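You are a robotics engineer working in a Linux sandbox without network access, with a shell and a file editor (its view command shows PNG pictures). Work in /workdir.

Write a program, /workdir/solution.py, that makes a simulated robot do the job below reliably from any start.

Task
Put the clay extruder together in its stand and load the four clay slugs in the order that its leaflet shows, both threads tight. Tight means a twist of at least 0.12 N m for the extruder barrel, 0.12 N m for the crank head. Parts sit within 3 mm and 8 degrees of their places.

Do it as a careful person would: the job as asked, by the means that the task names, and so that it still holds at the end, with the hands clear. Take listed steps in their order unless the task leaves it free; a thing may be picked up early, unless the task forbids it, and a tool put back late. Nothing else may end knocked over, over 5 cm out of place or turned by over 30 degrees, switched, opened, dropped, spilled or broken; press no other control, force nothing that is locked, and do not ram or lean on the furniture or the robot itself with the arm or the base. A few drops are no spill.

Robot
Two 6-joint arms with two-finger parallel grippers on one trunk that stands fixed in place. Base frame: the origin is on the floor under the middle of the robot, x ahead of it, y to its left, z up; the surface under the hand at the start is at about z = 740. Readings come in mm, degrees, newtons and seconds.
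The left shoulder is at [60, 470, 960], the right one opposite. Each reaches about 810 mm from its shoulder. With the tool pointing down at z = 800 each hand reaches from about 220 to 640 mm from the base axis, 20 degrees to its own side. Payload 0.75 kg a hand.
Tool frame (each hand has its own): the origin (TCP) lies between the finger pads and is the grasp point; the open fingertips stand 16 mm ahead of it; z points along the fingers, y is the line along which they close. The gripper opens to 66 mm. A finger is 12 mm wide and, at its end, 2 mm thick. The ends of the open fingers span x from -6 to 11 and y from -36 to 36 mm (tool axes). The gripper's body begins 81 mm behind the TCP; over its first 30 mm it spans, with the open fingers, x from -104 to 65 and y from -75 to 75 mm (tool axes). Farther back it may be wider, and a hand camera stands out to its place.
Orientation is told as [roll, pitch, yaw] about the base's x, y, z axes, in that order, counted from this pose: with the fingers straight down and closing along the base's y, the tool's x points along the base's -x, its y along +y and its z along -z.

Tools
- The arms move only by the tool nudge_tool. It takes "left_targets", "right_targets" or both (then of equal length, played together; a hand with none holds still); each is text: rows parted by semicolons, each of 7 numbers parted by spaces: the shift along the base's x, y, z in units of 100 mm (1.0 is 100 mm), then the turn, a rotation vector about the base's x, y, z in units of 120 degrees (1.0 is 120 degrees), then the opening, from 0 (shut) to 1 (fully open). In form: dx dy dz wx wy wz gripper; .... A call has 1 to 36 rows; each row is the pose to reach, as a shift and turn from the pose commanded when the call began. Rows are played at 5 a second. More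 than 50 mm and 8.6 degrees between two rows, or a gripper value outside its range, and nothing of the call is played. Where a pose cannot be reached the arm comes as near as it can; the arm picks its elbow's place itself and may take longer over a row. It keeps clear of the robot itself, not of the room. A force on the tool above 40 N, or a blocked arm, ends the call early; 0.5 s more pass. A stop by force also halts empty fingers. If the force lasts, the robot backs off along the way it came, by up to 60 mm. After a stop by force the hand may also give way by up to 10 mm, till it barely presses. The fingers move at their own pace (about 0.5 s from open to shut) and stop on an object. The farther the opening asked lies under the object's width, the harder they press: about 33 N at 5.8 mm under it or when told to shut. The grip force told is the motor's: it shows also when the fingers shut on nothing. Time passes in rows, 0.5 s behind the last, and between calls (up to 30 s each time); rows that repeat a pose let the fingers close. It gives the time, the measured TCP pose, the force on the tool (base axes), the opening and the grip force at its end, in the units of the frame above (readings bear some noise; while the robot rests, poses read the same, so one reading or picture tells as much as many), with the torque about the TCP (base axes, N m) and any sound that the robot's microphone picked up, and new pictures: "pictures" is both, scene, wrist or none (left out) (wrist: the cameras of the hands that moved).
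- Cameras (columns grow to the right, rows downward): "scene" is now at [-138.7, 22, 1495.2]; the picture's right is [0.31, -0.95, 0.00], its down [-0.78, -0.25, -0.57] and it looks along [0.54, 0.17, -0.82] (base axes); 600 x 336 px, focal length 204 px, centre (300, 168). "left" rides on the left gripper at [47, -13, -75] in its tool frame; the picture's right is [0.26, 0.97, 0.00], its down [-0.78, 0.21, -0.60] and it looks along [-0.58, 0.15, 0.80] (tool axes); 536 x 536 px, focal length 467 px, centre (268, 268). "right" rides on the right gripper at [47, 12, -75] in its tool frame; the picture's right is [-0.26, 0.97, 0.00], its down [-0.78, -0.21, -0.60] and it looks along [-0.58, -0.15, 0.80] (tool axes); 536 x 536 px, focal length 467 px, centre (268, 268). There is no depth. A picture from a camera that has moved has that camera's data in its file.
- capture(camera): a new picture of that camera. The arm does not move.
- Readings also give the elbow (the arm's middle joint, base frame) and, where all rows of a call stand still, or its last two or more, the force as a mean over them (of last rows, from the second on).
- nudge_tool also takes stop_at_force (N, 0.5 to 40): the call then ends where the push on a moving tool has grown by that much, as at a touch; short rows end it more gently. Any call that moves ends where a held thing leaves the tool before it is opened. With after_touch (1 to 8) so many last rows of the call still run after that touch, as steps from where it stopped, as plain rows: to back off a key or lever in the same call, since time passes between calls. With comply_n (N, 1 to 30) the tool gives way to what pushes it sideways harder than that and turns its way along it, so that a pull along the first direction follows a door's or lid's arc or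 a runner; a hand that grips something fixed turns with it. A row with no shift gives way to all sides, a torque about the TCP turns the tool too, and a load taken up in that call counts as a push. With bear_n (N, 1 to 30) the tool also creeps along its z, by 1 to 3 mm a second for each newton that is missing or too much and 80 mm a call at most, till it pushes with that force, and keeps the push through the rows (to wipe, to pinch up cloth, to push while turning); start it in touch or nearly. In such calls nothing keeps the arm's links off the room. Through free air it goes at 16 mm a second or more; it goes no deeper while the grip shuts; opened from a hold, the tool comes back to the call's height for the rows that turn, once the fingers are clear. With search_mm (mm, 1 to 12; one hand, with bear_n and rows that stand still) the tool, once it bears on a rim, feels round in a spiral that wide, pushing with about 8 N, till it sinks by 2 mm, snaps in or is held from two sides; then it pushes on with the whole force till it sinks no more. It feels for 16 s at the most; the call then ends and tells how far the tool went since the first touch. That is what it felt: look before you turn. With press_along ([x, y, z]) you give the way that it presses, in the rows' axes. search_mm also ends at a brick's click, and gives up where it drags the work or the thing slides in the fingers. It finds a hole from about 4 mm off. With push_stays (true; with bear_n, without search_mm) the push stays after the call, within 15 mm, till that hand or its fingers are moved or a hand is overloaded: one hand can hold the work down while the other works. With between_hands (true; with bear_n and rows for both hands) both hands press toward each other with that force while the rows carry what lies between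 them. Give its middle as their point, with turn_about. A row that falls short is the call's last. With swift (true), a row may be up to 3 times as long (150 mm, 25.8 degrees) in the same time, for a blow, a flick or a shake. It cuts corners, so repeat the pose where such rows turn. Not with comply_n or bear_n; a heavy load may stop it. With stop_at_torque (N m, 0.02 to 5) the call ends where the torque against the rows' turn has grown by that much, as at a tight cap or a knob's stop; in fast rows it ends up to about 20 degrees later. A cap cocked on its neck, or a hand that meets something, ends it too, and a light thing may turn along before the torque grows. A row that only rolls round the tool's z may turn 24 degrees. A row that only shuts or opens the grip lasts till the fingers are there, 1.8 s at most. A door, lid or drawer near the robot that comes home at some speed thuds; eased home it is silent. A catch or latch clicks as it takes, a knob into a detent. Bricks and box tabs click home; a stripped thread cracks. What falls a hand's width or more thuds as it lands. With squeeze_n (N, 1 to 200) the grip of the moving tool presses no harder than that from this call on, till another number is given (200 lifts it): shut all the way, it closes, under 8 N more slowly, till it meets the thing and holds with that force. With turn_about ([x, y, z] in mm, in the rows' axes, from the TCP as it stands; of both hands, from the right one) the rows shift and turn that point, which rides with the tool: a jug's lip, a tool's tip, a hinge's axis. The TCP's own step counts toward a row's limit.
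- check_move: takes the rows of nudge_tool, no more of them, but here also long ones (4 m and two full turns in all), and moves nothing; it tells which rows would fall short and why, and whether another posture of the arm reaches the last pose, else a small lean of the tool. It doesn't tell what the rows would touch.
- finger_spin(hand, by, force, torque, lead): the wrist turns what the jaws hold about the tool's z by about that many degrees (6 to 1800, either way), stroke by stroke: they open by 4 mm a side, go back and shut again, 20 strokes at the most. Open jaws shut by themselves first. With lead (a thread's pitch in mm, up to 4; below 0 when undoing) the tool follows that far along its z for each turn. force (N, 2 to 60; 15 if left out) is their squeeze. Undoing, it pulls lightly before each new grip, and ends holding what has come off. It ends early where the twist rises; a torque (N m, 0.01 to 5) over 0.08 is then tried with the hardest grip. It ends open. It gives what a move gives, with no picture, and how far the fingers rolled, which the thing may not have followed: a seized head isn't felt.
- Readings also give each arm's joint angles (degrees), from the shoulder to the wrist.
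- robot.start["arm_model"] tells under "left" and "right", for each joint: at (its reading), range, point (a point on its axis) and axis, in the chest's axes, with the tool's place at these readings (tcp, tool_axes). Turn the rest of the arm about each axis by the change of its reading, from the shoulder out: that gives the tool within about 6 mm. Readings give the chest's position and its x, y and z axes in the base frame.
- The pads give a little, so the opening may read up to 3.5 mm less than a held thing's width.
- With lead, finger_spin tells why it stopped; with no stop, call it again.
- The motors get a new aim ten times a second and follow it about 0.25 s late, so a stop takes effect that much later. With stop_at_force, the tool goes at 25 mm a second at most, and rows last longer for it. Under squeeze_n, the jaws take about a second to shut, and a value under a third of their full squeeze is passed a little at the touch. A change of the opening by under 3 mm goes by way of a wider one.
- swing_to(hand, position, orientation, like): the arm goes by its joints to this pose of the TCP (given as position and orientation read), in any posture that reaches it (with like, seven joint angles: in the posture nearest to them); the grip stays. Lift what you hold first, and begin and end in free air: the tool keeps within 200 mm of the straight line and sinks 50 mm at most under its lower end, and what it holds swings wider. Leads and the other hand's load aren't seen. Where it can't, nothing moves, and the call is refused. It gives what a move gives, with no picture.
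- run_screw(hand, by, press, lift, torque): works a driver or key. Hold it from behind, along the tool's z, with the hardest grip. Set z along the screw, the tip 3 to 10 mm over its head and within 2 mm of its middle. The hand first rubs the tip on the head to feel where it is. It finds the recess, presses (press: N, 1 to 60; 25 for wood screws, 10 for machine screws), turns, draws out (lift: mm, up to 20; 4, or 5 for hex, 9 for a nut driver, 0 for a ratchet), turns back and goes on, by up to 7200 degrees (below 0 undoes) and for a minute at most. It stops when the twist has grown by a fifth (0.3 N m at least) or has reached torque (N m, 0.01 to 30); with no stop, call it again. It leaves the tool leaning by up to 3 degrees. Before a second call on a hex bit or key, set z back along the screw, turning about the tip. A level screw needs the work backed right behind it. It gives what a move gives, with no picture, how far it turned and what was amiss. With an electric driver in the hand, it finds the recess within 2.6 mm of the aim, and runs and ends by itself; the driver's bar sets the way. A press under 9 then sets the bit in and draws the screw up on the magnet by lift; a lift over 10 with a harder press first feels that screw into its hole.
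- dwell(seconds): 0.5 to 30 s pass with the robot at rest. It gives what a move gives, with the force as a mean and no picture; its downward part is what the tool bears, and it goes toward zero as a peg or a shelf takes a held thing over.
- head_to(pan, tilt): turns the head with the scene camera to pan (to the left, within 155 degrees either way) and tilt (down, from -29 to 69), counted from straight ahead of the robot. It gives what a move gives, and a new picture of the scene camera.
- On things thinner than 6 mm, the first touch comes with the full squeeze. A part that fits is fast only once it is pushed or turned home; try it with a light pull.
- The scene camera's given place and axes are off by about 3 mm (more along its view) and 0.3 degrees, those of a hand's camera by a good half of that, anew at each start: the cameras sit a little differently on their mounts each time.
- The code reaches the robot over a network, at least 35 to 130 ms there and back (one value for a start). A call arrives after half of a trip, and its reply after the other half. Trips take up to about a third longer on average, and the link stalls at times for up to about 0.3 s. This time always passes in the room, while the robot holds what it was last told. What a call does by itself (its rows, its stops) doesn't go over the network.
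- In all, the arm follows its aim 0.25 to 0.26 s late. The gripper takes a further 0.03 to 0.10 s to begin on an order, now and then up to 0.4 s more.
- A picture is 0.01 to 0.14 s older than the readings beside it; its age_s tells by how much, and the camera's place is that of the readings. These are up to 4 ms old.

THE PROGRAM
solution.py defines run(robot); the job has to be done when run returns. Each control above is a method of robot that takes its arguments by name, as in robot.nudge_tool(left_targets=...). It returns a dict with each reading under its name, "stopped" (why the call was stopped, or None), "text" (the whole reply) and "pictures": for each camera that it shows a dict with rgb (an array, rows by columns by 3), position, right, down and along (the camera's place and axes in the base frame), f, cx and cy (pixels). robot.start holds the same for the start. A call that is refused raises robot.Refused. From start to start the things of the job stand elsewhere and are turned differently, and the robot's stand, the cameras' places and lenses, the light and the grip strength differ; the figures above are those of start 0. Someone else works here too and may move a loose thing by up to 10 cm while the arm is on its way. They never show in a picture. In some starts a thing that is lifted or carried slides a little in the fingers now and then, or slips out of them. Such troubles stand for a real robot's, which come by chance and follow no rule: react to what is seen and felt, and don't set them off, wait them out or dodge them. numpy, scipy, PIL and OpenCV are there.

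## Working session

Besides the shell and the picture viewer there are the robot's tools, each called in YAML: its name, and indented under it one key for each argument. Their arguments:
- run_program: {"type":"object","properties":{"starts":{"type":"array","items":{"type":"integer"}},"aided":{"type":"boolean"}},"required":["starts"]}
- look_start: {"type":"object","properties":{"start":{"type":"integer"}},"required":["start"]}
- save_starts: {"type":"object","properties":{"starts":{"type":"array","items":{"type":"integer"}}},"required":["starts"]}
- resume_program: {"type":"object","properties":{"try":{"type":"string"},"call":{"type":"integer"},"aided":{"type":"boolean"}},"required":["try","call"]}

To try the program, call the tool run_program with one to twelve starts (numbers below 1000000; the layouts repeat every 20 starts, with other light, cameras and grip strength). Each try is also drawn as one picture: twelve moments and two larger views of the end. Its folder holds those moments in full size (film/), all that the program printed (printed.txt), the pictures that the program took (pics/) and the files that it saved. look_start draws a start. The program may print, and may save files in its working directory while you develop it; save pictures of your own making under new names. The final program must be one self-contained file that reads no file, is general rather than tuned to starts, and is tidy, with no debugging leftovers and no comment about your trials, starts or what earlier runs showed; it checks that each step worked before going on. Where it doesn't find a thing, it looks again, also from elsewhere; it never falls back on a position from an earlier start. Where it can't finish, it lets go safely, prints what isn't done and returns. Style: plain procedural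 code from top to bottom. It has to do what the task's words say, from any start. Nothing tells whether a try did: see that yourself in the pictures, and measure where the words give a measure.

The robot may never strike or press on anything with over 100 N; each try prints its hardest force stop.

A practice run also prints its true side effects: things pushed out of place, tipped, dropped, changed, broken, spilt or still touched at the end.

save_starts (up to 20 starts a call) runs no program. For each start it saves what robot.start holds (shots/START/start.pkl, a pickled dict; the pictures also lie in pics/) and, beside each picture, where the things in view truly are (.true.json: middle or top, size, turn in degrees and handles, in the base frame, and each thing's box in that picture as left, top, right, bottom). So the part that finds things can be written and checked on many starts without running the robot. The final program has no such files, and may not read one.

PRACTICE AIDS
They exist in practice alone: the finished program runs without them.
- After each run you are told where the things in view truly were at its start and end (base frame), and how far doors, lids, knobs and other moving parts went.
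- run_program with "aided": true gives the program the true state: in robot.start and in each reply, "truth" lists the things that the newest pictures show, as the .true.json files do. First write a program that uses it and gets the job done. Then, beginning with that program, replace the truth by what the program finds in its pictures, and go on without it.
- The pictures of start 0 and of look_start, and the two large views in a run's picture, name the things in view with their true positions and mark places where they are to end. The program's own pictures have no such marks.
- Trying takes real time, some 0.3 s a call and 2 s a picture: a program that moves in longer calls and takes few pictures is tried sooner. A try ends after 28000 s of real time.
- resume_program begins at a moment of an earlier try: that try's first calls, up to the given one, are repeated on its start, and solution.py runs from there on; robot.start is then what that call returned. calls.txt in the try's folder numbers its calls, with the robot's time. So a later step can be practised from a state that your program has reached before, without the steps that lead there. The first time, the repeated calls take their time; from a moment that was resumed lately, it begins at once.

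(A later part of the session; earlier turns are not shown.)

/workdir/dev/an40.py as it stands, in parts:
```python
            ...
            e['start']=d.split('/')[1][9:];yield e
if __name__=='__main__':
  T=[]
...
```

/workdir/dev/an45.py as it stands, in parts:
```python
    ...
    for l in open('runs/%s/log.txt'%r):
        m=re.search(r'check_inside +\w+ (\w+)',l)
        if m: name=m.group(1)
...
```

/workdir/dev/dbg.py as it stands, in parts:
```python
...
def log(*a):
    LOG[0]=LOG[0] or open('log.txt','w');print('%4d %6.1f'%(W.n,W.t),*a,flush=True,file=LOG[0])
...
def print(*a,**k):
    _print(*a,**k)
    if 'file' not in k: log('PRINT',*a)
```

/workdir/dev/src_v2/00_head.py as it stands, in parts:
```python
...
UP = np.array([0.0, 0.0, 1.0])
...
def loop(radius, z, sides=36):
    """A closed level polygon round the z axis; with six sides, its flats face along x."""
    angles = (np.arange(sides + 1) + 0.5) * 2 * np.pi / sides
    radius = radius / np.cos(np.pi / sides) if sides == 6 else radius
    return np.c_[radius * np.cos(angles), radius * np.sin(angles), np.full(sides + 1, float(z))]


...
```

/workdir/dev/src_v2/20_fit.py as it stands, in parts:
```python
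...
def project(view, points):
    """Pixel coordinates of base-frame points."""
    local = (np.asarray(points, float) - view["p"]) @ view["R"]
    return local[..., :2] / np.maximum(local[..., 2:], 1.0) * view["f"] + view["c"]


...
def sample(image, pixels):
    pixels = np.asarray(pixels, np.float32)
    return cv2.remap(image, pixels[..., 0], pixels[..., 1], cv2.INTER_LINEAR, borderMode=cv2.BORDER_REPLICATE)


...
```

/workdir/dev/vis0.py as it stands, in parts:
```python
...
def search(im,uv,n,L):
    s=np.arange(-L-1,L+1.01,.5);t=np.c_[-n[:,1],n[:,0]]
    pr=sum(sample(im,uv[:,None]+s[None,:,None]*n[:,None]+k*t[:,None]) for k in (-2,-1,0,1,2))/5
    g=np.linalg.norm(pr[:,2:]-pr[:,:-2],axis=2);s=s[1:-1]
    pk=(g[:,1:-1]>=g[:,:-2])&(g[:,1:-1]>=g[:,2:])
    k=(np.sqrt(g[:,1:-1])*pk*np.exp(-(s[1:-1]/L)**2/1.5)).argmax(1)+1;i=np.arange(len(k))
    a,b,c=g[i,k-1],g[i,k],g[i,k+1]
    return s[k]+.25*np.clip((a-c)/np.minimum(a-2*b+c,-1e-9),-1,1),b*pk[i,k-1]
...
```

```bash
cd /workdir; cat dev/pics.py; python3 dev/pics.py 3 520 034_start205:158,163,165,169,186,188; ls runs/034_start205/ runs/034_start205/ov | head -80 | tr '\n' ' '
```

```text
# pics.py cols size RUN:call,call : raw pictures of calls
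import sys,glob,cv2,pickle,numpy as np
cols=int(sys.argv[1]);S=int(sys.argv[2]);T=[]
for a in sys.argv[3:]:
  r,ns=a.split(':')
  for n in ns.split(','):
    fs=sorted(glob.glob('runs/%s*/views/%04d_*.pkl'%(r,int(n))))
    if not fs: print('no',n);continue
    v=pickle.load(open(fs[0],'rb'));im=v['rgb'][::-1,::-1,::-1];im=(255*(im/255.)**.75).astype(np.uint8)
    for c in cv2.findContours(np.ascontiguousarray(v['covered'][::-1,::-1]).astype(np.uint8),cv2.RETR_LIST,cv2.CHAIN_APPROX_SIMPLE)[0]: cv2.polylines(im,[c],True,(0,0,255),1)
    o=cv2.resize(im,(S,S),interpolation=cv2.INTER_AREA if S<536 else cv2.INTER_CUBIC);cv2.putText(o,r[4:]+' '+n,(3,14),0,.45,(0,255,255));T.append(o)
while len(T)%cols:T.append(T[0]*0)
cv2.imwrite('view/tmp.png',np.vstack([np.hstack(T[k:k+cols]) for k in range(0,len(T),cols)]))
runs/034_start205/: calls.pkl calls.txt ck film film.png log.txt ov pics printed.txt solution.py views  runs/034_start205/ov: 0007_001_calibrate.png 0009_002_calibrate.png 0011_003_calibrate.png 0013_004_calibrate.png 0015_005_calibrate.png 0018_006_calibrate.png 0020_007_calibrate.png 0022_008_calibrate.png 0024_009_calibrate.png 0026_010_calibrate.png 0030_011_fit_part.png 0030_012_fit_part.png 0030_013_fit_part.png 0033_014_fit_part.png 0033_015_fit_part.png 0033_016_fit_part.png 0035_017_fit_part.png 0037_018_fit_part.png 0051_019_fit_part.png 0051_020_fit_part.png 0051_021_fallen.png 0053_022_fallen.png 0058_023_measure_load.png 0060_024_measure_load.png 0060_025_measure_mouth.png 0062_026_measure_load.png 0071_027_measure_seat.png 0071_028_measure_seat.png 0075_029_fit_part.png 0075_030_fit_part.png 0077_031_fit_part.png 0093_032_fit_part.png 0093_033_fit_part.png 0093_034_fallen.png 0093_035_fallen.png 0093_036_fallen.png 0093_037_fallen.png 0093_038_fallen.png 0095_039_fallen.png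 0102_040_measure_load.png 0114_041_fit_part.png 0114_042_fit_part.png 0114_043_fallen.png 0114_044_fallen.png 0114_045_fallen.png 0114_046_fallen.png 0114_047_fallen.png 0116_048_fallen.png 0123_049_measure_load.png 0125_050_measure_load.png 0125_051_measure_mouth.png 0128_052_measure_load.png 0138_053_measure_mouth.png 0140_054_measure_mouth.png 0152_055_measure_mouth.png 0156_056_fit_part.png 0156_057_fit_part.png 0156_058_fit_part.png 0158_059_fit_part.png 0163_060_measure_load.png 0165_061_measure_load.png 0165_062_measure_load.png 0165_063_measure_mouth.png 0169_064_measure_load.png 0186_065_fit_part.png 0188_066_measure_seat.png 
```

View /workdir/view/tmp.png

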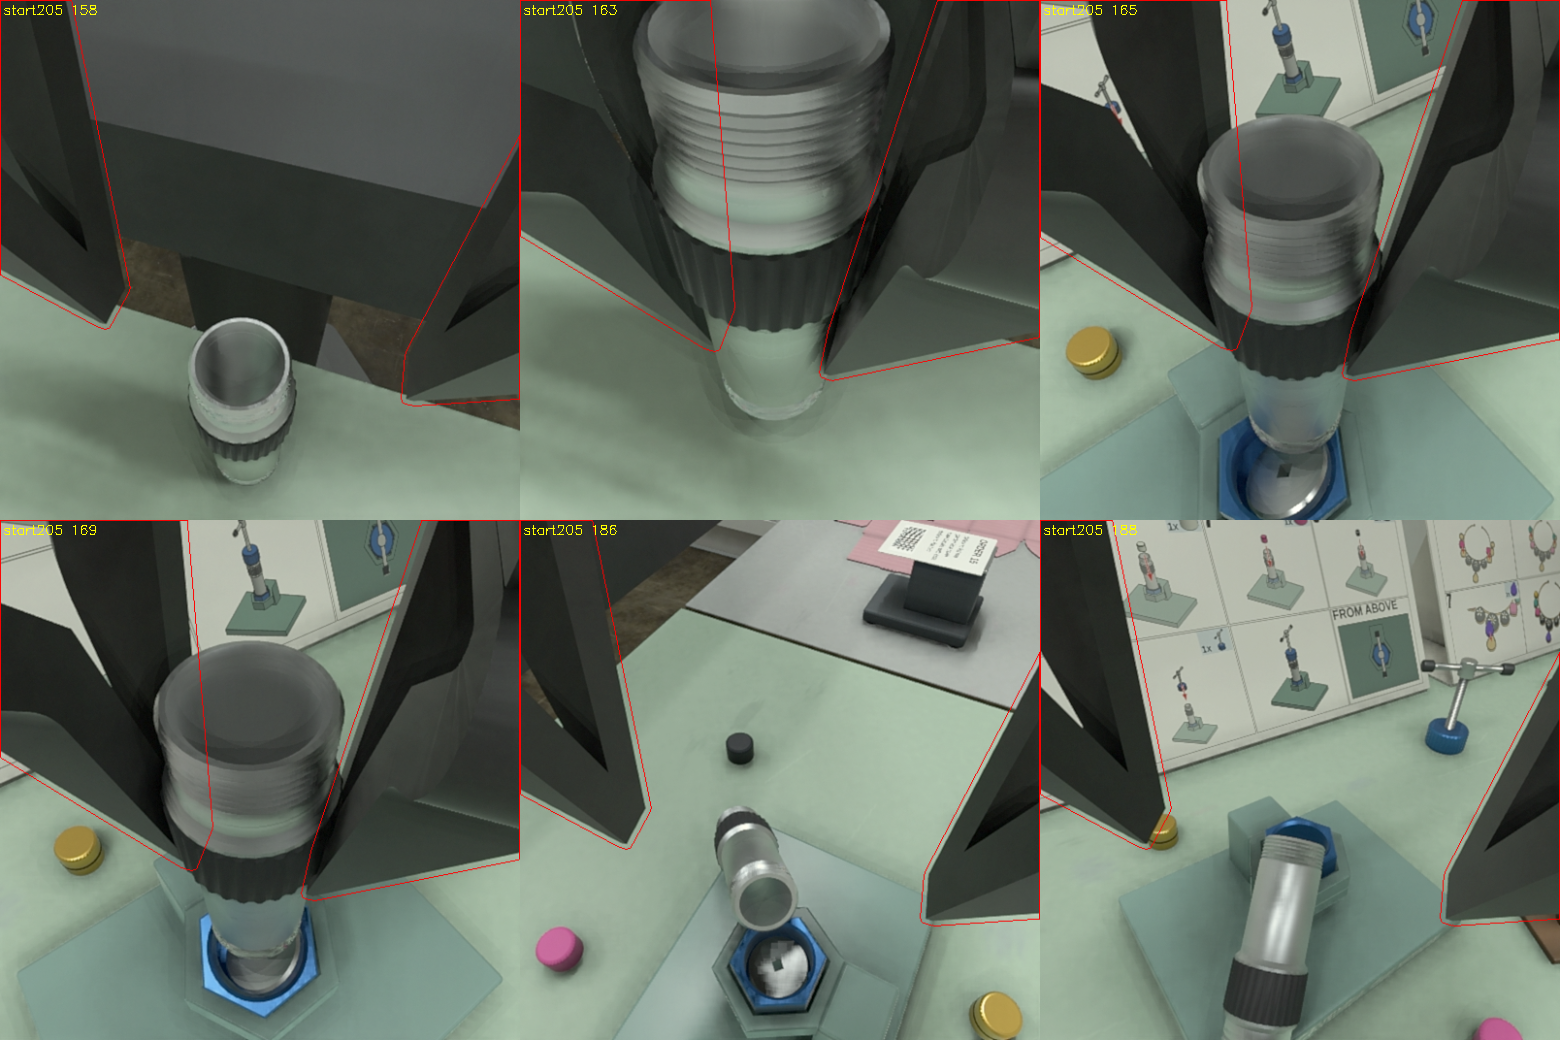

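```bash
cd /workdir; cat dev/zoom2.py; python3 dev/zoom2.py 4 70 390 034_start205:138,140,152,165; sed -n 195,222p runs/034_start205/log.txt | cut -c1-240; grep -h -A6 "check_inside  *\(left\|right\) die" runs/0{28,30}*/log.txt | grep rings | cut -c1-100
```

```text
# zoom2 cols z half size run:call ... : crops round the stand's axis from saved fit views
import sys,glob,pickle,cv2,numpy as np
for f in sorted(glob.glob('dev/src/*.py'))[:3]: exec(open(f).read())
cols=int(sys.argv[1]);half=float(sys.argv[2]);S=int(sys.argv[3]);T=[]
for a in sys.argv[4:]:
  r,ns=a.split(':')
  for n in ns.split(','):
    f=sorted(glob.glob('runs/%s*/views/%04d_*.pkl'%(r,int(n))))[-1];v=pickle.load(open(f,'rb'))
    P=v['fit']['p'];c=project(v,P);h=half*v['f']/np.linalg.norm(P-v['p']);s=-S/(2*h)
    im=(255*(v['rgb'][...,::-1]/255.)**.6).astype(np.uint8)
    o=cv2.warpAffine(im,np.array([[s,0,S/2-c[0]*s],[0,s,S/2-c[1]*s]]),(S,S),flags=cv2.INTER_CUBIC);cv2.putText(o,r[4:]+' '+n,(3,14),0,.45,(0,255,255));T.append(o)
while len(T)%cols:T.append(T[0]*0)
cv2.imwrite('view/tmp.png',np.vstack([np.hstack(T[k:k+cols]) for k in range(0,len(T),cols)]))
 127  335.6   steer 2 3 -2.9,-12.8,-1.9/6.2 0.2,0.8,4.3/0.5 0.4,0.5,1.9/0.3 | lead [ 0.  -0.2 -0.  -0.   0.1 -0. ]
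 128  336.4   fit measure_load share 0.79 n 75 p [ 0.5 -0.3 13.1] r [  76.1 -146.9   -9.6] sd [0.5 0.1 0.8 0.6 1.1 0.7] from [ 0.9 -0.2 12.3]
 128  336.4   fingertip_room right -> -5.44
 133  344.8   steer 0.6 1.5 0.0,0.2,-1.7/0.9 0.4,0.3,-3.0/0.3 0.9,0.2,-1.8/0.4 0.4,-0.2,2.0/0.2 0.8,-0.5,1.0/0.2 0.3,-0.1,0.9/0.2 | lead [-0.   0.1 -0.1 -0.   0.   0.1]
 133  344.8   line_up  right die -> (R[ 0.4  0.2 54.6] [417.4  34.8 801.2])
 133  344.8   fingertip_room right -> -5.44
 133  344.8   lower  right die R[ 0.4  0.2 54.6] [417.4  34.8 801.2] -> True
 135  347.6   fingers 66.0 -> 66.1 0.0
 136  349.8   rise 29.3 [-0.2 -0.7 25.9]
 136  349.8 check_inside  right die
 137  355.9   travel right 6s miss [-0.2  0.5 -0.7]
 138  356.7   fit measure_mouth share 0.92 n 836 p [417.   34.1 799.8] r [ 0.3 -0.3  0.1] sd [0.  0.  0.1 0.1 0.1 0.1] from [418.4  35.2 799.5]
 138  356.7   measure_mouth   -> (R[ 0.3 -0.3  0.1] [417.1  34.1 799.8])
 138  356.7   rings 0.31 223210011211000000000000000000000000000100
 138  356.7 poke  right
 139  364.1   travel right 7s miss [-0.1  0.4 -2.7]
 140  364.9   fit measure_mouth share 0.89 n 730 p [417.4  34.9 801. ] r [0.1 0.1 0.2] sd [0.1 0.1 0.1 0.1 0.1 0.1] from [418.4  35.2 799.5]
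 140  364.9   measure_mouth   -> (R[0.1 0.1 0.2] [417.2  34.8 801.3])
 141  370.5   fingers 0 -> 0.0 0.1
 144  375.7   steer 1.0 3 -1.6,-0.0,-16.4/0.2 0.1,1.9,0.4/0.4 0.2,-0.8,-3.2/0.2 0.1,0.1,0.3/0.4 | lead [ 0.   0.1  0.1  0.1 -0.3 -0. ]
 148  383.5   down 0:-0.7,0.1,14.7 0:-0.7,0.1,7.9 0:1.5,-0.1,1.7 0:2.6,-0.7,0.3
 149  385.7   rise 35 [-0.9 -1.1 31.1]
 150  387.1   fingers 66.0 -> 65.3 0.1
 151  393.2   travel right 6s miss [ 0.7  1.  -0. ]
 152  394.0   fit measure_mouth share 0.91 n 836 p [417.2  34.1 799.8] r [ 0.2 -0.3  0.1] sd [0.  0.  0.1 0.1 0.1 0.1] from [418.4  35.2 799.5]
 152  394.0   measure_mouth   -> (R[ 0.2 -0.3  0.1] [417.2  34.1 799.9])
 152  394.0   rings 0.45 412211222001000000000000000111000000011111
 152  394.0 CHECKPOINT barrel
  87  220.9   rings 0.53 533344422332011000000000000000000000000000
  79  222.1   rings 0.40 223211122321000000000000000000000000000000
 103  247.8   rings 0.61 001356541000000000000000000000000000000000
  96  232.9   rings 0.61 633221123321000000000000000000000000000000
  84  221.3   rings 0.71 601673323200000000000000000000000000000000
  81  209.8   rings 0.50 224354321233200000000000000000000000000000
  85  221.4   rings 0.48 324443233200000000000000000000000000000000
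  89  214.6   rings 0.42 134333321322000000000000000000000000000000
  82  214.7   rings 0.43 134333312332000000000000000000000000000000
  88  227.4   rings 0.64 212565542000000110000000000000000000000000
  83  218.4   rings 0.48 334434443224332000000000000000000000000000
 144  371.1   rings 0.51 234233344543111222210000000000000000000000
  99  252.8   rings 0.58 523343222321000000000000000000000000000000
 101  253.3   rings 0.53 434334454322221000000000000000000000000000
  84  221.7   rings 0.51 224544421234220000000000000000000000000000
```

View /workdir/view/tmp.png

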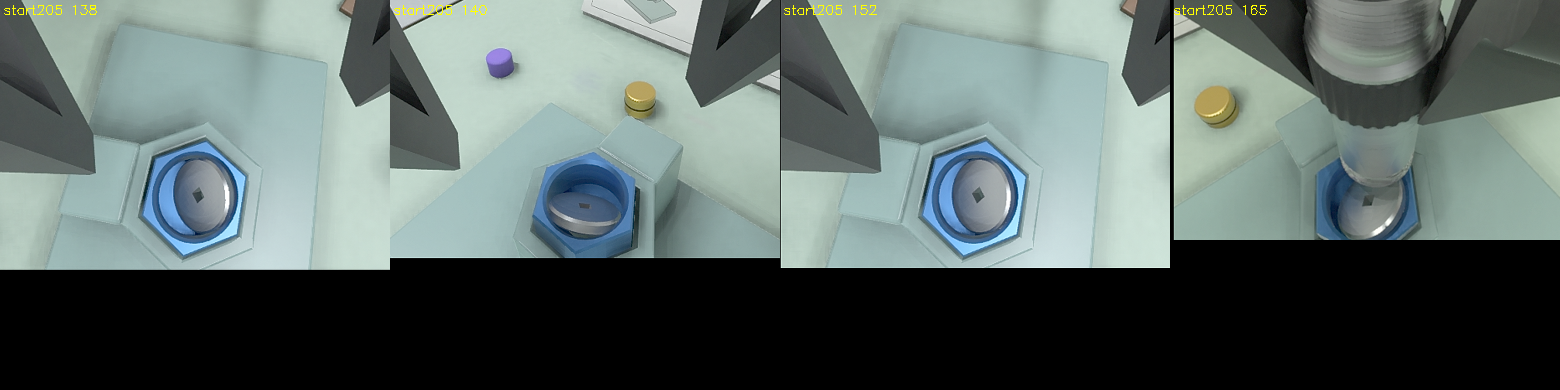

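```bash
cd /workdir; cat > dev/an48.py <<'E'
# collect the pictures of check_inside for a part
import sys,glob,pickle,cv2,re,numpy as np
for f in sorted(glob.glob('dev/src/*.py')): exec(open(f).read())
def load(f):
    v=pickle.load(open(f,'rb'));v['smooth']=cv2.GaussianBlur(v['rgb'].astype(np.float32),(0,0),0.6);return v
def checks(names):
    out=[]
    for lg in sorted(glob.glob('runs/0[23]*/log.txt')):
        cur=None;d=lg[:-8]
        for l in open(lg):
            m=re.search(r'check_inside +\w+ (\w+)',l)
            if m: cur=m.group(1)
            m=re.match(r' *(\d+) .*rings ([\d.]+) ',l)
            if m and cur in names:
                fs=sorted(glob.glob(d+'/views/%04d_*.pkl'%int(m.group(1))))
                if fs: out.append((d[5:8]+'/'+d[14:]+':'+m.group(1),cur,float(m.group(2)),fs[-1]))
    return out
def crop(v,half,S,tag):
    P=v['fit']['p']+UP*0;c=project(v,P);h=half*v['f']/np.linalg.norm(P-v['p']);s=-S/(2*h)
    im=(255*(v['rgb'][...,::-1]/255.)**.7).astype(np.uint8)
    o=cv2.warpAffine(im,np.array([[s,0,S/2-c[0]*s],[0,s,S/2-c[1]*s]]),(S,S),flags=cv2.INTER_CUBIC)
    for k,t in enumerate(tag.split('|')): cv2.putText(o,t,(2,11+k*(S-16)),0,.38,(0,255,255))
    return o
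def sheet(T,cols):
    while len(T)%cols:T.append(T[0]*0)
    cv2.imwrite('view/tmp.png',np.vstack([np.hstack(T[k:k+cols]) for k in range(0,len(T),cols)]))
if __name__=='__main__':
    C=checks(sys.argv[1].split(','));print(len(C))
    sheet([crop(load(f),19,130,'%s|%.2f'%(t,r)) for t,n,r,f in C],12)
E
python3 dev/an48.py die
```

```text
52
```

View /workdir/view/tmp.png

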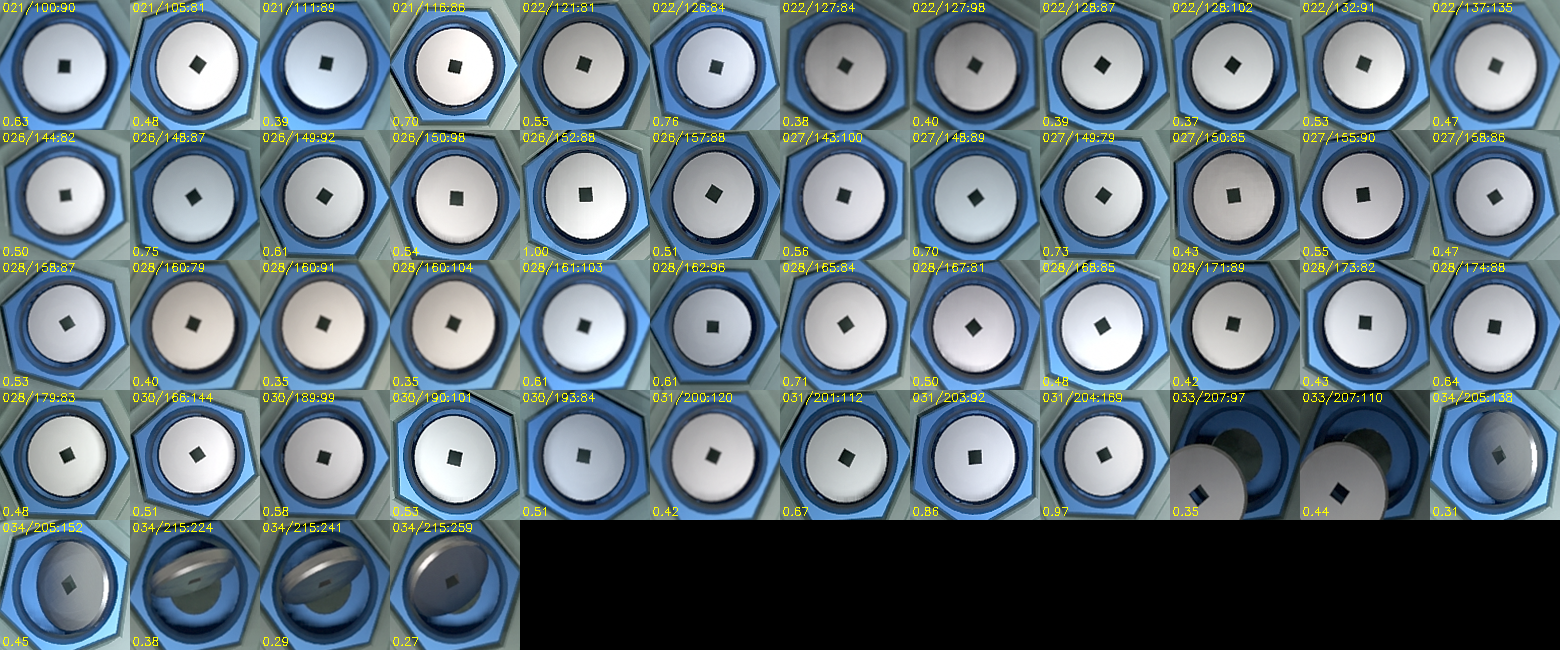

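```bash
cd /workdir; cat > dev/an49.py <<'E'
import sys;sys.path.insert(0,'dev')
from an48 import *
for t,n,r,f in checks(['die']):
    v=load(f);R,e=v['fit']['R'],v['fit']['p']
    out=[]
    for rad in (8,9,10):
        c=sample(v['smooth'],project(v,e+loop(rad,-9))[None])[0]
        b=np.log((c[:,2]+8)/(c[:,0]+8));g=np.log(c.mean(1)+8)
        out.append('%.2f %.2f'%(np.ptp(b),np.ptp(g)))
    print(t,r,' | '.join(out))
E
python3 dev/an49.py; python3 dev/an48.py purple,white,pink,black,piston
```

```text
021/100:90 0.63 0.01 0.38 | 0.02 0.42 | 0.02 0.45
021/105:81 0.48 0.02 0.28 | 0.02 0.31 | 0.02 0.35
021/111:89 0.39 0.03 0.40 | 0.06 0.45 | 0.08 0.50
021/116:86 0.7 0.05 0.25 | 0.05 0.27 | 0.05 0.30
022/121:81 0.55 0.01 0.41 | 0.01 0.47 | 0.01 0.53
022/126:84 0.76 0.05 0.37 | 0.05 0.41 | 0.05 0.43
022/127:84 0.38 0.02 0.56 | 0.02 0.64 | 0.02 0.70
022/127:98 0.4 0.02 0.56 | 0.02 0.64 | 0.02 0.71
022/128:87 0.39 0.01 0.38 | 0.02 0.44 | 0.02 0.47
022/128:102 0.37 0.01 0.39 | 0.01 0.44 | 0.02 0.48
022/132:91 0.53 0.01 0.52 | 0.02 0.59 | 0.01 0.65
022/137:135 0.47 0.02 0.39 | 0.02 0.43 | 0.02 0.46
026/144:82 0.5 0.01 0.39 | 0.01 0.44 | 0.02 0.47
026/148:87 0.75 0.01 0.39 | 0.02 0.45 | 0.02 0.48
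026/149:92 0.61 0.01 0.41 | 0.01 0.45 | 0.02 0.48
026/150:98 0.54 0.01 0.37 | 0.01 0.41 | 0.01 0.44
026/152:88 1.0 0.01 0.47 | 0.01 0.50 | 0.01 0.55
026/157:88 0.51 0.02 0.39 | 0.01 0.43 | 0.02 0.50
027/143:100 0.56 0.04 0.36 | 0.05 0.40 | 0.05 0.44
027/148:89 0.7 0.02 0.39 | 0.02 0.45 | 0.02 0.48
027/149:79 0.73 0.02 0.42 | 0.01 0.46 | 0.02 0.50
027/150:85 0.43 0.02 0.39 | 0.02 0.44 | 0.02 0.46
027/155:90 0.55 0.02 0.42 | 0.02 0.47 | 0.01 0.52
027/158:86 0.47 0.02 0.39 | 0.02 0.45 | 0.02 0.46
028/158:87 0.53 0.01 0.41 | 0.01 0.46 | 0.02 0.50
028/160:79 0.4 0.03 0.37 | 0.04 0.41 | 0.05 0.45
028/160:91 0.35 0.03 0.37 | 0.03 0.41 | 0.05 0.45
028/160:104 0.35 0.03 0.36 | 0.04 0.40 | 0.05 0.44
028/161:103 0.61 0.07 0.37 | 0.09 0.41 | 0.09 0.44
028/162:96 0.61 0.01 0.42 | 0.02 0.47 | 0.02 0.54
028/165:84 0.71 0.01 0.38 | 0.01 0.44 | 0.01 0.46
028/167:81 0.5 0.02 0.49 | 0.03 0.54 | 0.04 0.60
028/168:85 0.48 0.09 0.29 | 0.09 0.32 | 0.10 0.36
028/171:89 0.42 0.01 0.41 | 0.01 0.46 | 0.01 0.50
028/173:82 0.43 0.03 0.37 | 0.03 0.42 | 0.04 0.46
028/174:88 0.64 0.02 0.39 | 0.02 0.43 | 0.02 0.45
028/179:83 0.48 0.01 0.40 | 0.02 0.45 | 0.02 0.47
030/166:144 0.51 0.02 0.37 | 0.02 0.41 | 0.02 0.44
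030/189:99 0.58 0.01 0.41 | 0.01 0.46 | 0.01 0.50
030/190:101 0.53 0.05 0.34 | 0.06 0.37 | 0.06 0.40
030/193:84 0.51 0.03 0.40 | 0.03 0.44 | 0.03 0.48
031/200:120 0.42 0.01 0.38 | 0.01 0.42 | 0.01 0.46
031/201:112 0.67 0.01 0.40 | 0.02 0.45 | 0.01 0.47
031/203:92 0.86 0.02 0.38 | 0.03 0.44 | 0.03 0.46
031/204:169 0.97 0.05 0.36 | 0.06 0.41 | 0.06 0.43
033/207:97 0.35 1.16 2.30 | 1.29 2.50 | 1.26 2.47
033/207:110 0.44 1.09 2.19 | 1.24 2.29 | 1.27 2.38
034/205:138 0.31 1.22 1.21 | 1.08 1.27 | 1.11 1.16
034/205:152 0.45 1.16 1.06 | 1.04 1.18 | 1.09 1.12
034/215:224 0.38 1.00 0.82 | 1.12 0.90 | 1.34 1.91
034/215:241 0.29 1.02 1.09 | 1.13 1.04 | 1.20 1.65
034/215:259 0.27 0.79 1.35 | 0.87 1.30 | 1.07 1.73
236
```

```bash
cd /workdir; cat > dev/an50.py <<'E'
import sys;sys.path.insert(0,'dev')
from an48 import *
C=checks('purple,white,pink,black,piston'.split(','))
C.sort(key=lambda c:c[2]);C=C[:60]
sheet([crop(load(f),19,130,'%s|%.2f %s'%(t,r,n)) for t,n,r,f in C],12)
E
python3 dev/an50.py
```

```text
(no output)
```

View /workdir/view/tmp.png

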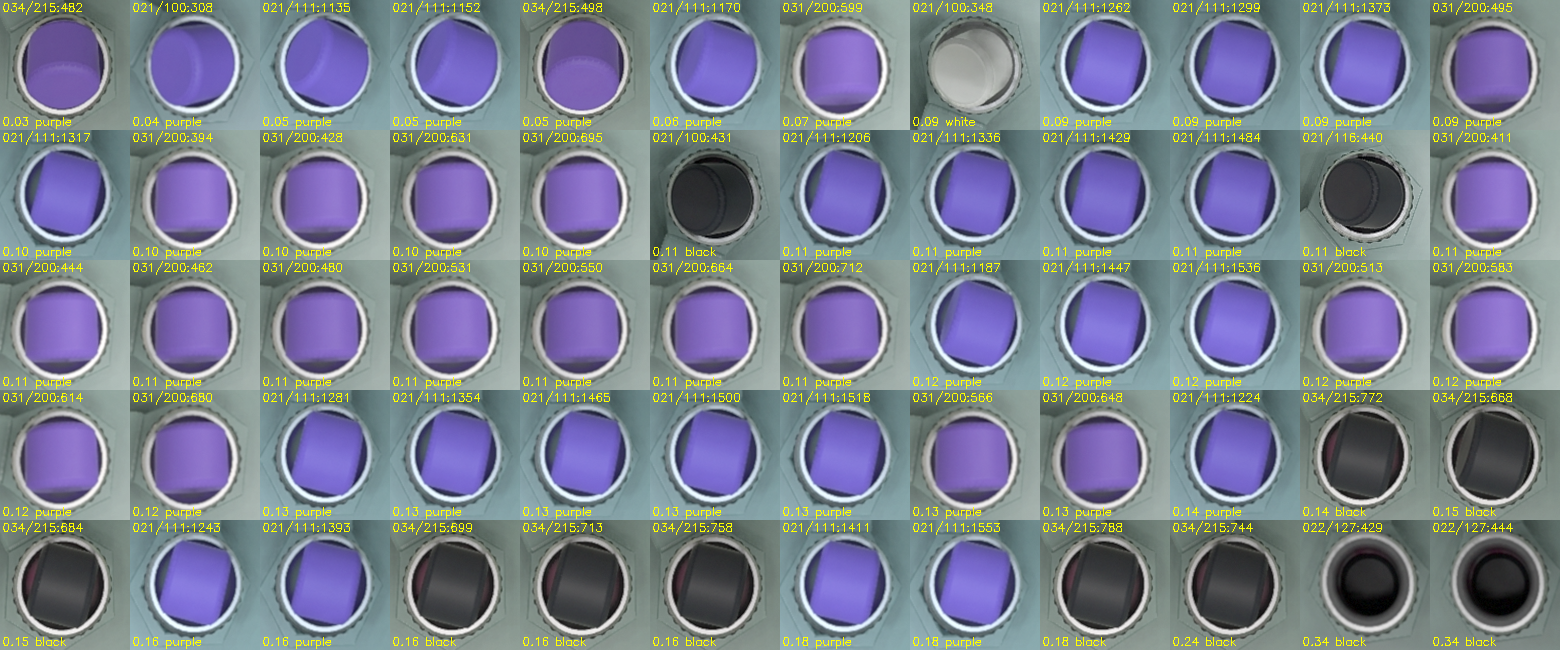

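```bash
cd /workdir; awk '$1>=713 && $1<=745' runs/034_start215/log.txt | cut -c1-220 | head -60; awk '$1>=788 && $1<=812' runs/034_start215/log.txt | cut -c1-220 | head -50; grep -h "fingers 0 ->" runs/0{26,27,28,30}*/log.txt | awk '{print int($6*2)/2}' | sort -n | uniq -c | tr '\n' ';'
```

```text
 713 1677.2   fit measure_mouth share 0.92 n 693 p [ 427.1 -116.   874.1] r [0.3 0.2 0.2] sd [0.  0.  0.2 0.  0.  0.1] from [ 427.7 -114.5  875.1]
 713 1677.2   measure_mouth   -> (R[0.3 0.2 0.2] [ 427.7 -115.6  874.2])
 713 1677.2   rings 0.16 001110111100000000111110000000011111110000
 713 1677.2 poke  right
 714 1682.4   travel right 5s miss [-0.5  0.4  1.5]
 715 1683.2   fit measure_mouth share 0.83 n 622 p [ 427.4 -115.9  875.9] r [0.2 0.2 0.8] sd [0.1 0.1 0.2 0.  0.  0.1] from [ 427.7 -114.5  875.1]
 715 1683.2   measure_mouth   -> (R[0.2 0.2 0.8] [ 427.9 -115.4  875.7])
 716 1688.9   fingers 0 -> 0.0 0.1
 717 1690.7   steer 1.0 3 0.0,-0.4,-13.1/0.3 -0.6,0.5,1.5/0.1 | lead [ 0.  -0.  -0.1  0.   0.1  0. ]
 723 1702.5   down 0:0.1,-1.8,16.3 0:0.8,-0.2,16.1 0.5:1.3,0.3,16.3 1:0.5,-0.8,16.0 2:0.7,-0.7,15.9 4:0.3,-1.1,15.6
 724 1704.7   rise 35 [-0.7 -1.3 36.6]
 725 1706.0   fingers 66.0 -> 65.9 0.1
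 725 1706.0 check_inside TROUBLE the black is stuck in the mouth
 725 1706.0 PRINT black: the black is stuck in the mouth
 725 1706.0 recover 
 726 1710.7   travel right 5s miss [-0.4  1.9 -0.8]
 727 1711.8 locate   black
 727 1711.8 look_at  right [ 220.  -366.   747.5] 270 0.00
 728 1715.9   travel right 4s miss [-0.1  0.8 -0.9]
 729 1716.7   fit fit_part share 0.36 n 35 p [ 444.3 -207.5  739.8] r [0. 0. 0.] sd [3.1 1.9 2.3 0.5 0.5 0. ] from [ 458. -194.  740.]
 729 1716.7   fit fit_part share 0.39 n 39 p [ 377.7 -183.3  739.5] r [-0. -0.  0.] sd [2.4 1.9 2.3 0.5 0.5 0. ] from [ 372. -194.  740.]
 729 1716.7   fit fit_part share 0.38 n 37 p [ 412.  -198.4  738.7] r [-0. -0.  0.] sd [2.8 2.  2.3 0.5 0.5 0. ] from [ 410. -194.  740.]
 729 1716.7   fit fallen black lean 93 hd -93 share 0.53 n 30 p [ 457.1 -182.8  753.7] r [ 73.8  70.3 -70.2] sd [4.3 2.5 3.2 3.6 9.9 4.6] from [ 456.  -194.   749.2]
 729 1716.7   fit fallen black lean 97 hd -95 share 0.45 n 38 p [ 373.2 -181.4  753.2] r [ 78.5  71.2 -69.1] sd [3.6 2.9 3.6 3.1 9.8 3.4] from [ 372.  -194.   749.2]
 729 1716.7   fit fallen black lean 93 hd -90 share 0.38 n 36 p [ 411.7 -182.8  753.3] r [ 71.4  72.  -67.7] sd [4.  2.7 3.4 3.4 9.8 4.2] from [ 410.  -194.   749.2]
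 729 1716.7 look_at  right [ 427.7 -114.5  880.1] 200
 730 1724.3   travel right 8s miss [-0.3  1.5  0.6]
 731 1725.0   fit fallen black lean 95 hd 42 share 0.90 n 53 p [ 421.3 -120.6  879.7] r [-33.8  90.3  32.9] sd [0.9 0.6 1.8 7.4 5.8 2.3] from [ 427.7 -114.5  880.1]
 731 1725.0   fit fallen black lean 96 hd 48 share 0.90 n 53 p [ 422.7 -121.   878.8] r [-40.5  89.7  36.1] sd [0.9 0.6 1.8 6.4 6.9 2.5] from [ 433.2 -104.9  880.1]
 731 1725.0   fit fallen black lean 94 hd 49 share 0.88 n 53 p [ 421.3 -121.9  881.1] r [-43.6  84.9  33.5] sd [1.1 0.6 2.1 4.9 6.3 2.6] from [ 416.7 -114.5  880.1]
 731 1725.0   fit fallen black lean 36 hd -168 share 0.66 n 71 p [ 433.  -113.8  873. ] r [-53.8 -11.5 171.4] sd [1.2 0.7 2.3 4.2 2.1 5.8] from [ 433.2 -124.   880.1]
 731 1725.0   perched  black -> (R[-33.8  90.3  32.9] [ 421.3 -120.6  879.7])
 731 1725.0 turn_over  black
 731 1725.0 pick  right black (7.50 3 12) R[-53.9 141.3  16.2]
 732 1735.5   travel right 10s miss [-2.1  1.3 -0.5]
 733 1736.3   fit fallen black lean 86 hd -134 share 0.76 n 123 p [ 431.1 -112.1  880. ] r [  96.3   41.2 -102.9] sd [0.3 0.2 0.3 3.3 3.4 0.7] from [ 426.9 -115.6  879.1]
 734 1738.2   steer 2.5 4 4.1,6.0,-16.0/4.3 -0.8,1.2,0.3/0.3 | lead [ 0.1 -0.   0.  -0.1 -0.1  0.3]
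 736 1741.9   steer 1.1 1.3 2.0,4.2,-6.5/0.3 -0.2,1.1,-0.2/0.2 0.6,-0.3,0.6/0.3 | lead [ 0.2  0.  -0.  -0.2 -0.2  0.5]
 737 1743.6   fingers 0 -> 24.2 10.3
 738 1744.8 STOP nudge_tool stopped in row 4 (right hand): the held thing left the tool; the commanded pose is now the measured one
 738 1744.8 TEXT nudge_tool stopped in row 4 (right hand): the held thing left the tool; the commanded pose is now the measured one
 739 1745.6 pick TROUBLE the right arm was stopped: stopped in row 4 (right hand): the held thing left the tool; the commanded pose is now the measured one
 739 1745.6 turn_over TROUBLE the right arm was stopped: stopped in row 4 (right hand): the held thing left the tool; the commanded pose is now the measured one
 739 1745.6 PRINT black: the right arm was stopped: stopped in row 4 (right hand): the held thing left the tool; the commanded pose is now the measured one
 739 1745.6 recover 
 739 1745.6 note_loss  right
 741 1748.5   fingers 66.0 -> 66.1 0.0
 742 1751.5   rise 70 [-0.1 -0.3 72.2]
 742 1751.5 check_inside  right black
 743 1756.1   travel right 5s miss [0.5 1.  0. ]
 744 1756.8   fit measure_mouth share 0.91 n 688 p [ 426.8 -115.8  874.6] r [ 0.3 -0.   0.1] sd [0.  0.  0.2 0.  0.  0.1] from [ 427.7 -114.5  875.1]
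 744 1756.8   measure_mouth   -> (R[ 0.3 -0.   0.1] [ 427.4 -115.5  874.8])
 744 1756.8   rings 0.24 001121100000000000000111111000000000000000
 744 1756.8 poke  right
 745 1762.2   travel right 5s miss [-0.4  0.5  1.9]
 788 1861.6   fit measure_mouth share 0.92 n 688 p [ 427.  -115.6  874.1] r [0.3 0.1 0.1] sd [0.  0.  0.2 0.  0.  0.1] from [ 427.7 -114.5  875.1]
 788 1861.6   measure_mouth   -> (R[0.3 0.1 0.1] [ 427.6 -115.3  874.1])
 788 1861.6   rings 0.18 001111110000000000001111100111111000000000
 788 1861.6 poke  right
 789 1867.0   travel right 5s miss [-0.1  0.7 -1. ]
 790 1867.8   fit measure_mouth share 0.83 n 612 p [ 427.3 -115.8  875.7] r [0.1 0.2 0.6] sd [0.1 0.1 0.2 0.  0.1 0.1] from [ 427.7 -114.5  875.1]
 790 1867.8   measure_mouth   -> (R[0.1 0.2 0.6] [ 427.9 -115.4  875.4])
 791 1873.4   fingers 0 -> 0.0 0.1
 793 1876.7   steer 1.0 3 0.3,-0.1,-16.7/0.1 1.0,-0.2,-0.2/0.2 0.0,0.3,-0.3/0.1 | lead [-0.   0.1 -0.   0.  -0.1  0. ]
 799 1888.5   down 0:-0.5,-0.5,16.7 0:0.9,0.5,16.3 0.5:0.3,0.1,16.6 1:0.5,0.1,16.3 2:0.6,-0.1,16.2 4:0.7,-0.1,16.0
 800 1890.7   rise 35 [ 1.1 -0.  35. ]
 801 1892.2   fingers 66.0 -> 66.1 0.0
 801 1892.2 check_inside TROUBLE the black is stuck in the mouth
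 801 1892.2 PRINT black: the black is stuck in the mouth
 801 1892.2 recover 
 802 1896.9   travel right 5s miss [-0.7  0.6  0.9]
 803 1898.0 locate   black
 803 1898.0 look_at  right [ 220.  -344.   747.5] 270 0.00
 804 1902.2   travel right 4s miss [-0.9 -0.7  0.2]
 805 1902.9   fit fit_part share 0.32 n 35 p [ 448.9 -200.1  741. ] r [-0. -0. -0.] sd [3.1 1.8 2.3 0.5 0.5 0. ] from [ 458. -194.  740.]
 805 1902.9   fit fit_part share 0.38 n 39 p [ 375.8 -197.   739.1] r [-0. -0.  0.] sd [2.4 1.8 2.3 0.5 0.5 0. ] from [ 376. -194.  740.]
 805 1902.9   fit fit_part share 0.43 n 37 p [ 416.1 -198.   738.8] r [-0.  0. -0.] sd [2.8 1.8 2.3 0.5 0.5 0. ] from [ 414. -194.  740.]
 805 1902.9   fit fallen black lean 92 hd -92 share 0.49 n 30 p [ 456.8 -182.   753.1] r [ 72.3  69.5 -70.4] sd [4.3 2.4 3.3 3.8 9.8 5.5] from [ 456.  -194.   749.2]
 805 1902.9   fit fallen black lean 93 hd -90 share 0.51 n 38 p [ 370.5 -181.2  752.9] r [ 71.4  71.5 -67.4] sd [3.6 2.7 3.7 3.2 9.9 3.3] from [ 370.  -192.   749.2]
 805 1902.9   fit fallen black lean 89 hd -87 share 0.38 n 36 p [ 412.9 -182.8  752.8] r [ 66.6  69.4 -66.8] sd [4.  2.5 3.5 3.6 9.9 4.1] from [ 412.  -194.   749.2]
 805 1902.9 look_at  right [ 427.7 -114.5  880.1] 200
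 806 1910.2   travel right 7s miss [2.1 0.  1.1]
 807 1911.0   fit fallen black lean 95 hd 41 share 0.86 n 53 p [ 421.4 -120.6  879.4] r [-33.3  91.   32.3] sd [0.9 0.6 1.8 7.3 6.2 2.4] from [ 427.7 -114.5  880.1]
 807 1911.0   fit fallen black lean 97 hd 42 share 0.86 n 53 p [ 422.1 -120.2  878.3] r [-34.1  92.4  32.2] sd [0.9 0.6 1.8 7.3 6.3 2.4] from [ 433.2 -104.9  880.1]
 807 1911.0   fit fallen black lean 93 hd 40 share 0.86 n 53 p [ 420.5 -120.9  880.6] r [-26.2  92.1  37.5] sd [1.2 0.7 2.3 6.5 4.4 2.5] from [ 416.7 -114.5  880.1]
 807 1911.0   fit fallen black lean 97 hd -25 share 0.71 n 51 p [ 420.5 -112.6  879.7] r [ 21.1  95.2 -19. ] sd [1.1 0.6 2.  7.8 4.3 2.5] from [ 433.2 -124.   880.1]
 807 1911.0   perched  black -> (R[-26.2  92.1  37.5] [ 420.5 -120.9  880.6])
 807 1911.0 turn_over  black
 807 1911.0 pick  right black (7.50 3 12) R[-53.8 144.5  10.9]
 808 1921.6   travel right 11s miss [ 0.3  1.5 -0.8]
 809 1922.4   fit fallen black lean 88 hd -134 share 0.78 n 113 p [ 434.2 -110.   877.6] r [  97.4   51.3 -107.3] sd [0.4 0.3 0.5 3.6 3.7 0.8] from [ 426.2 -116.1  880.2]
 810 1924.6   steer 2.5 4 10.1,6.4,-20.8/6.3 0.9,1.0,1.0/0.2 | lead [ 0.   0.  -0.1 -0.1  0.1  0. ]
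 812 1927.7   steer 1.1 1.3 3.6,3.7,-6.0/0.2 1.1,1.2,-0.1/0.3 -0.2,0.2,-0.4/0.2 | lead [ 0.1  0.2 -0.3 -0.1  0.1  0.1]
     12 0;     39 17;     81 17.5;      2 18;      6 23;     24 23.5;     17 24;      7 24.5;     21 26.5;     24 27;     14 27.5;     27 28;     39 28.5;      3 29;      2 30.5;     25 31;      4 31.5;     31 32;    122 32.5;     50 33;      3 33.5;
```

```bash
cd /workdir; for n in barrel crank nozzle piston; do echo $n; grep -h -B1 " lower .* $n " runs/0{26,27,28,30}*/log.txt | grep down | awk '{n=split($NF,a,","); printf "%s ", a[n]}' | tr ' ' '\n' | sort -n | tr '\n' ' '; echo; done; echo die; grep -h -B1 " lower .* die " runs/0{26,27,28,30,31}*/log.txt | grep fingertip | awk '{printf "%s ", $NF}'; echo; grep -h -B2 " lower .* barrel " runs/0{26,27,28,30}*/log.txt | grep fingertip | awk '{printf "%s ", $NF}'; cat dev/ed.py
```

```text
barrel
-1.2 -0.1 0.1 0.2 0.3 0.4 0.5 0.6 0.6 0.6 0.7 0.7 0.8 0.8 0.8 0.9 0.9 0.9 1.0 1.1 1.3 1.4 1.6 1.8 2.2 2.4 3.9 
crank
-3.3 -2.3 -1.8 -1.7 -0.2 -0.1 0.2 0.4 0.4 0.4 0.7 0.7 0.8 0.8 0.9 0.9 0.9 0.9 1.1 1.8 1.9 2.7 
nozzle
-1.0 -0.9 -0.8 -0.7 -0.6 -0.6 -0.5 -0.5 -0.3 -0.3 -0.3 -0.0 -0.0 0.1 0.2 0.2 0.3 0.3 0.4 0.5 0.6 0.6 0.6 0.6 0.6 0.7 0.8 4.2 4.6 
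piston
-1.2 -1.1 -0.9 -0.9 -0.9 -0.8 -0.8 -0.7 -0.7 -0.6 -0.3 -0.3 -0.2 -0.1 -0.1 -0.1 -0.1 0.5 0.6 0.6 0.7 0.7 1.9 2.3 
die
-3.06 -2.69 -2.65 -2.13 -0.29 -2.69 -1.94 -4.16 -3.76 -4.09 -3.94 -3.37 -3.83 -3.20 -2.64 -2.02 -1.82 -3.04 -3.53 -1.54 -4.59 -5.77 -1.47 -2.13 -0.82 -3.93 -4.01 -3.17 -4.88 -2.32 -8.19 
17.13 16.84 16.19 16.21 16.26 15.49 17.47 19.62 17.27 17.06 17.14 15.92 15.27 17.72 21.95 17.06 16.18 18.05 15.85 15.61 17.73 29.94 17.10 19.13 16.98 16.06 15.40 def sub(path, old, new, count=1):
    path='/workdir/dev/src/'+path if '/' not in path else path
    s=open(path).read()
    assert old in s, (path, old[:60])
    open(path,'w').write(s.replace(old,new,count))
def cut(path, start, end, new):
    path='/workdir/dev/src/'+path if '/' not in path else path
    s=open(path).read();a=s.index(start);b=s.index(end,a) if end else len(s)
    open(path,'w').write(s[:a]+new+s[b:])
```

```bash
cd /workdir; grep -B8 -A14 " lower .* barrel " runs/0{26,27,28,30}*/log.txt | grep -B7 -A15 "down.*,3.9$" | cut -c1-230
```

```text
runs/027_start158/log.txt-  99  258.4   fit measure_mouth share 0.83 n 533 p [478.1  35.3 802. ] r [-0.2  0.2  0.2] sd [0.1 0.1 0.1 0.1 0.1 0.1] from [478.6  35.6 800.3]
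runs/027_start158/log.txt-  99  258.4   measure_mouth   -> (R[-0.2  0.2  0.2] [478.2  35.3 802.4])
runs/027_start158/log.txt- 100  261.1   steer 2 3 -1.7,-2.6,-1.2/1.0 1.0,1.4,-0.5/0.1 | lead [ 0.   0.2 -0.4  0.   0.1 -0. ]
runs/027_start158/log.txt- 101  262.0   fit measure_load share 0.83 n 200 p [ 0.5  0.  10.8] r [ -34.6 -154.3    6.1] sd [0.1 0.  0.1 0.3 0.1 0.6] from [ 0.8  0.  10. ]
runs/027_start158/log.txt- 101  262.0   fingertip_room right -> 15.92
runs/027_start158/log.txt- 106  270.7   steer 0.6 1.5 0.4,0.9,-7.7/0.7 -1.1,0.3,-2.7/0.2 -0.9,0.5,1.3/0.2 -1.7,-0.6,-3.6/0.3 0.4,0.5,0.8/0.2 -0.4,-0.2,-0.7/0.2 | lead [ 0.1  0.4 -0.2  0.1  0.   0.1]
runs/027_start158/log.txt- 106  270.7   fingertip_room right -> 15.92
runs/027_start158/log.txt- 110  278.8   down 0:0.2,-0.5,4.0 0:0.4,-0.4,4.2 0.5:0.6,-0.2,3.7 1:1.2,0.2,3.9
runs/027_start158/log.txt: 110  278.8   lower  right barrel R[-0.1  0.3 50.4] [478.2  35.3 802.4] -> True
runs/027_start158/log.txt- 112  281.6   fingers 66.0 -> 66.0 0.1
runs/027_start158/log.txt- 113  285.1   rise 86 [-0.9  1.1 85.4]
runs/027_start158/log.txt- 113  285.1 CHECKPOINT barrel_in
runs/027_start158/log.txt- 113  285.1 screw  barrel
runs/027_start158/log.txt- 113  285.1   plan_strokes  barrel -> (left 8 (-110.05 17.95))
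runs/027_start158/log.txt- 114  291.6   travel right 6s miss [ 1.3  1.  -0.3]
runs/027_start158/log.txt- 115  297.3   travel left 6s miss [ 1.1 -1.3 -1.6]
runs/027_start158/log.txt- 116  298.2   fit fit_part share 0.94 n 282 p [477.8  36.6 797.2] r [-0.2  1.   0.1] sd [0.1 0.1 0.2 0.1 0.1 0. ] from [478.6  35.6 795.8]
runs/027_start158/log.txt- 117  301.0   steer 2.5 4 6.3,1.5,-44.9/2.8 2.0,-0.8,0.3/0.3 | lead [ 0.   0.5 -0.8  0.1  0.4  0.1]
runs/027_start158/log.txt- 120  305.9   steer 1.1 3.0 3.1,-0.4,-7.6/0.3 -0.5,1.3,-1.5/0.1 -0.1,1.5,-1.0/0.1 -0.1,0.2,-1.1/0.4 | lead [ 0.1 -0.1  0.6  0.1 -0.4  0. ]
runs/027_start158/log.txt- 121  307.2   fingers 0 -> 27.7 32.7
runs/027_start158/log.txt- 121  307.2   grip tcp [477.4  35.9 861.9] yaw 17.6 F [ 16.9 -20.3   5.2] T 0.05 op 27.7
runs/027_start158/log.txt- 132  321.1   twists 4 6 6 5 9 8 7 6 6 6 5
runs/027_start158/log.txt- 132  321.1   stroke 128 turned 127 dev [-0.8 -0.  -1.3] [ 0.7  2.1 -0.7] op 26.4
```

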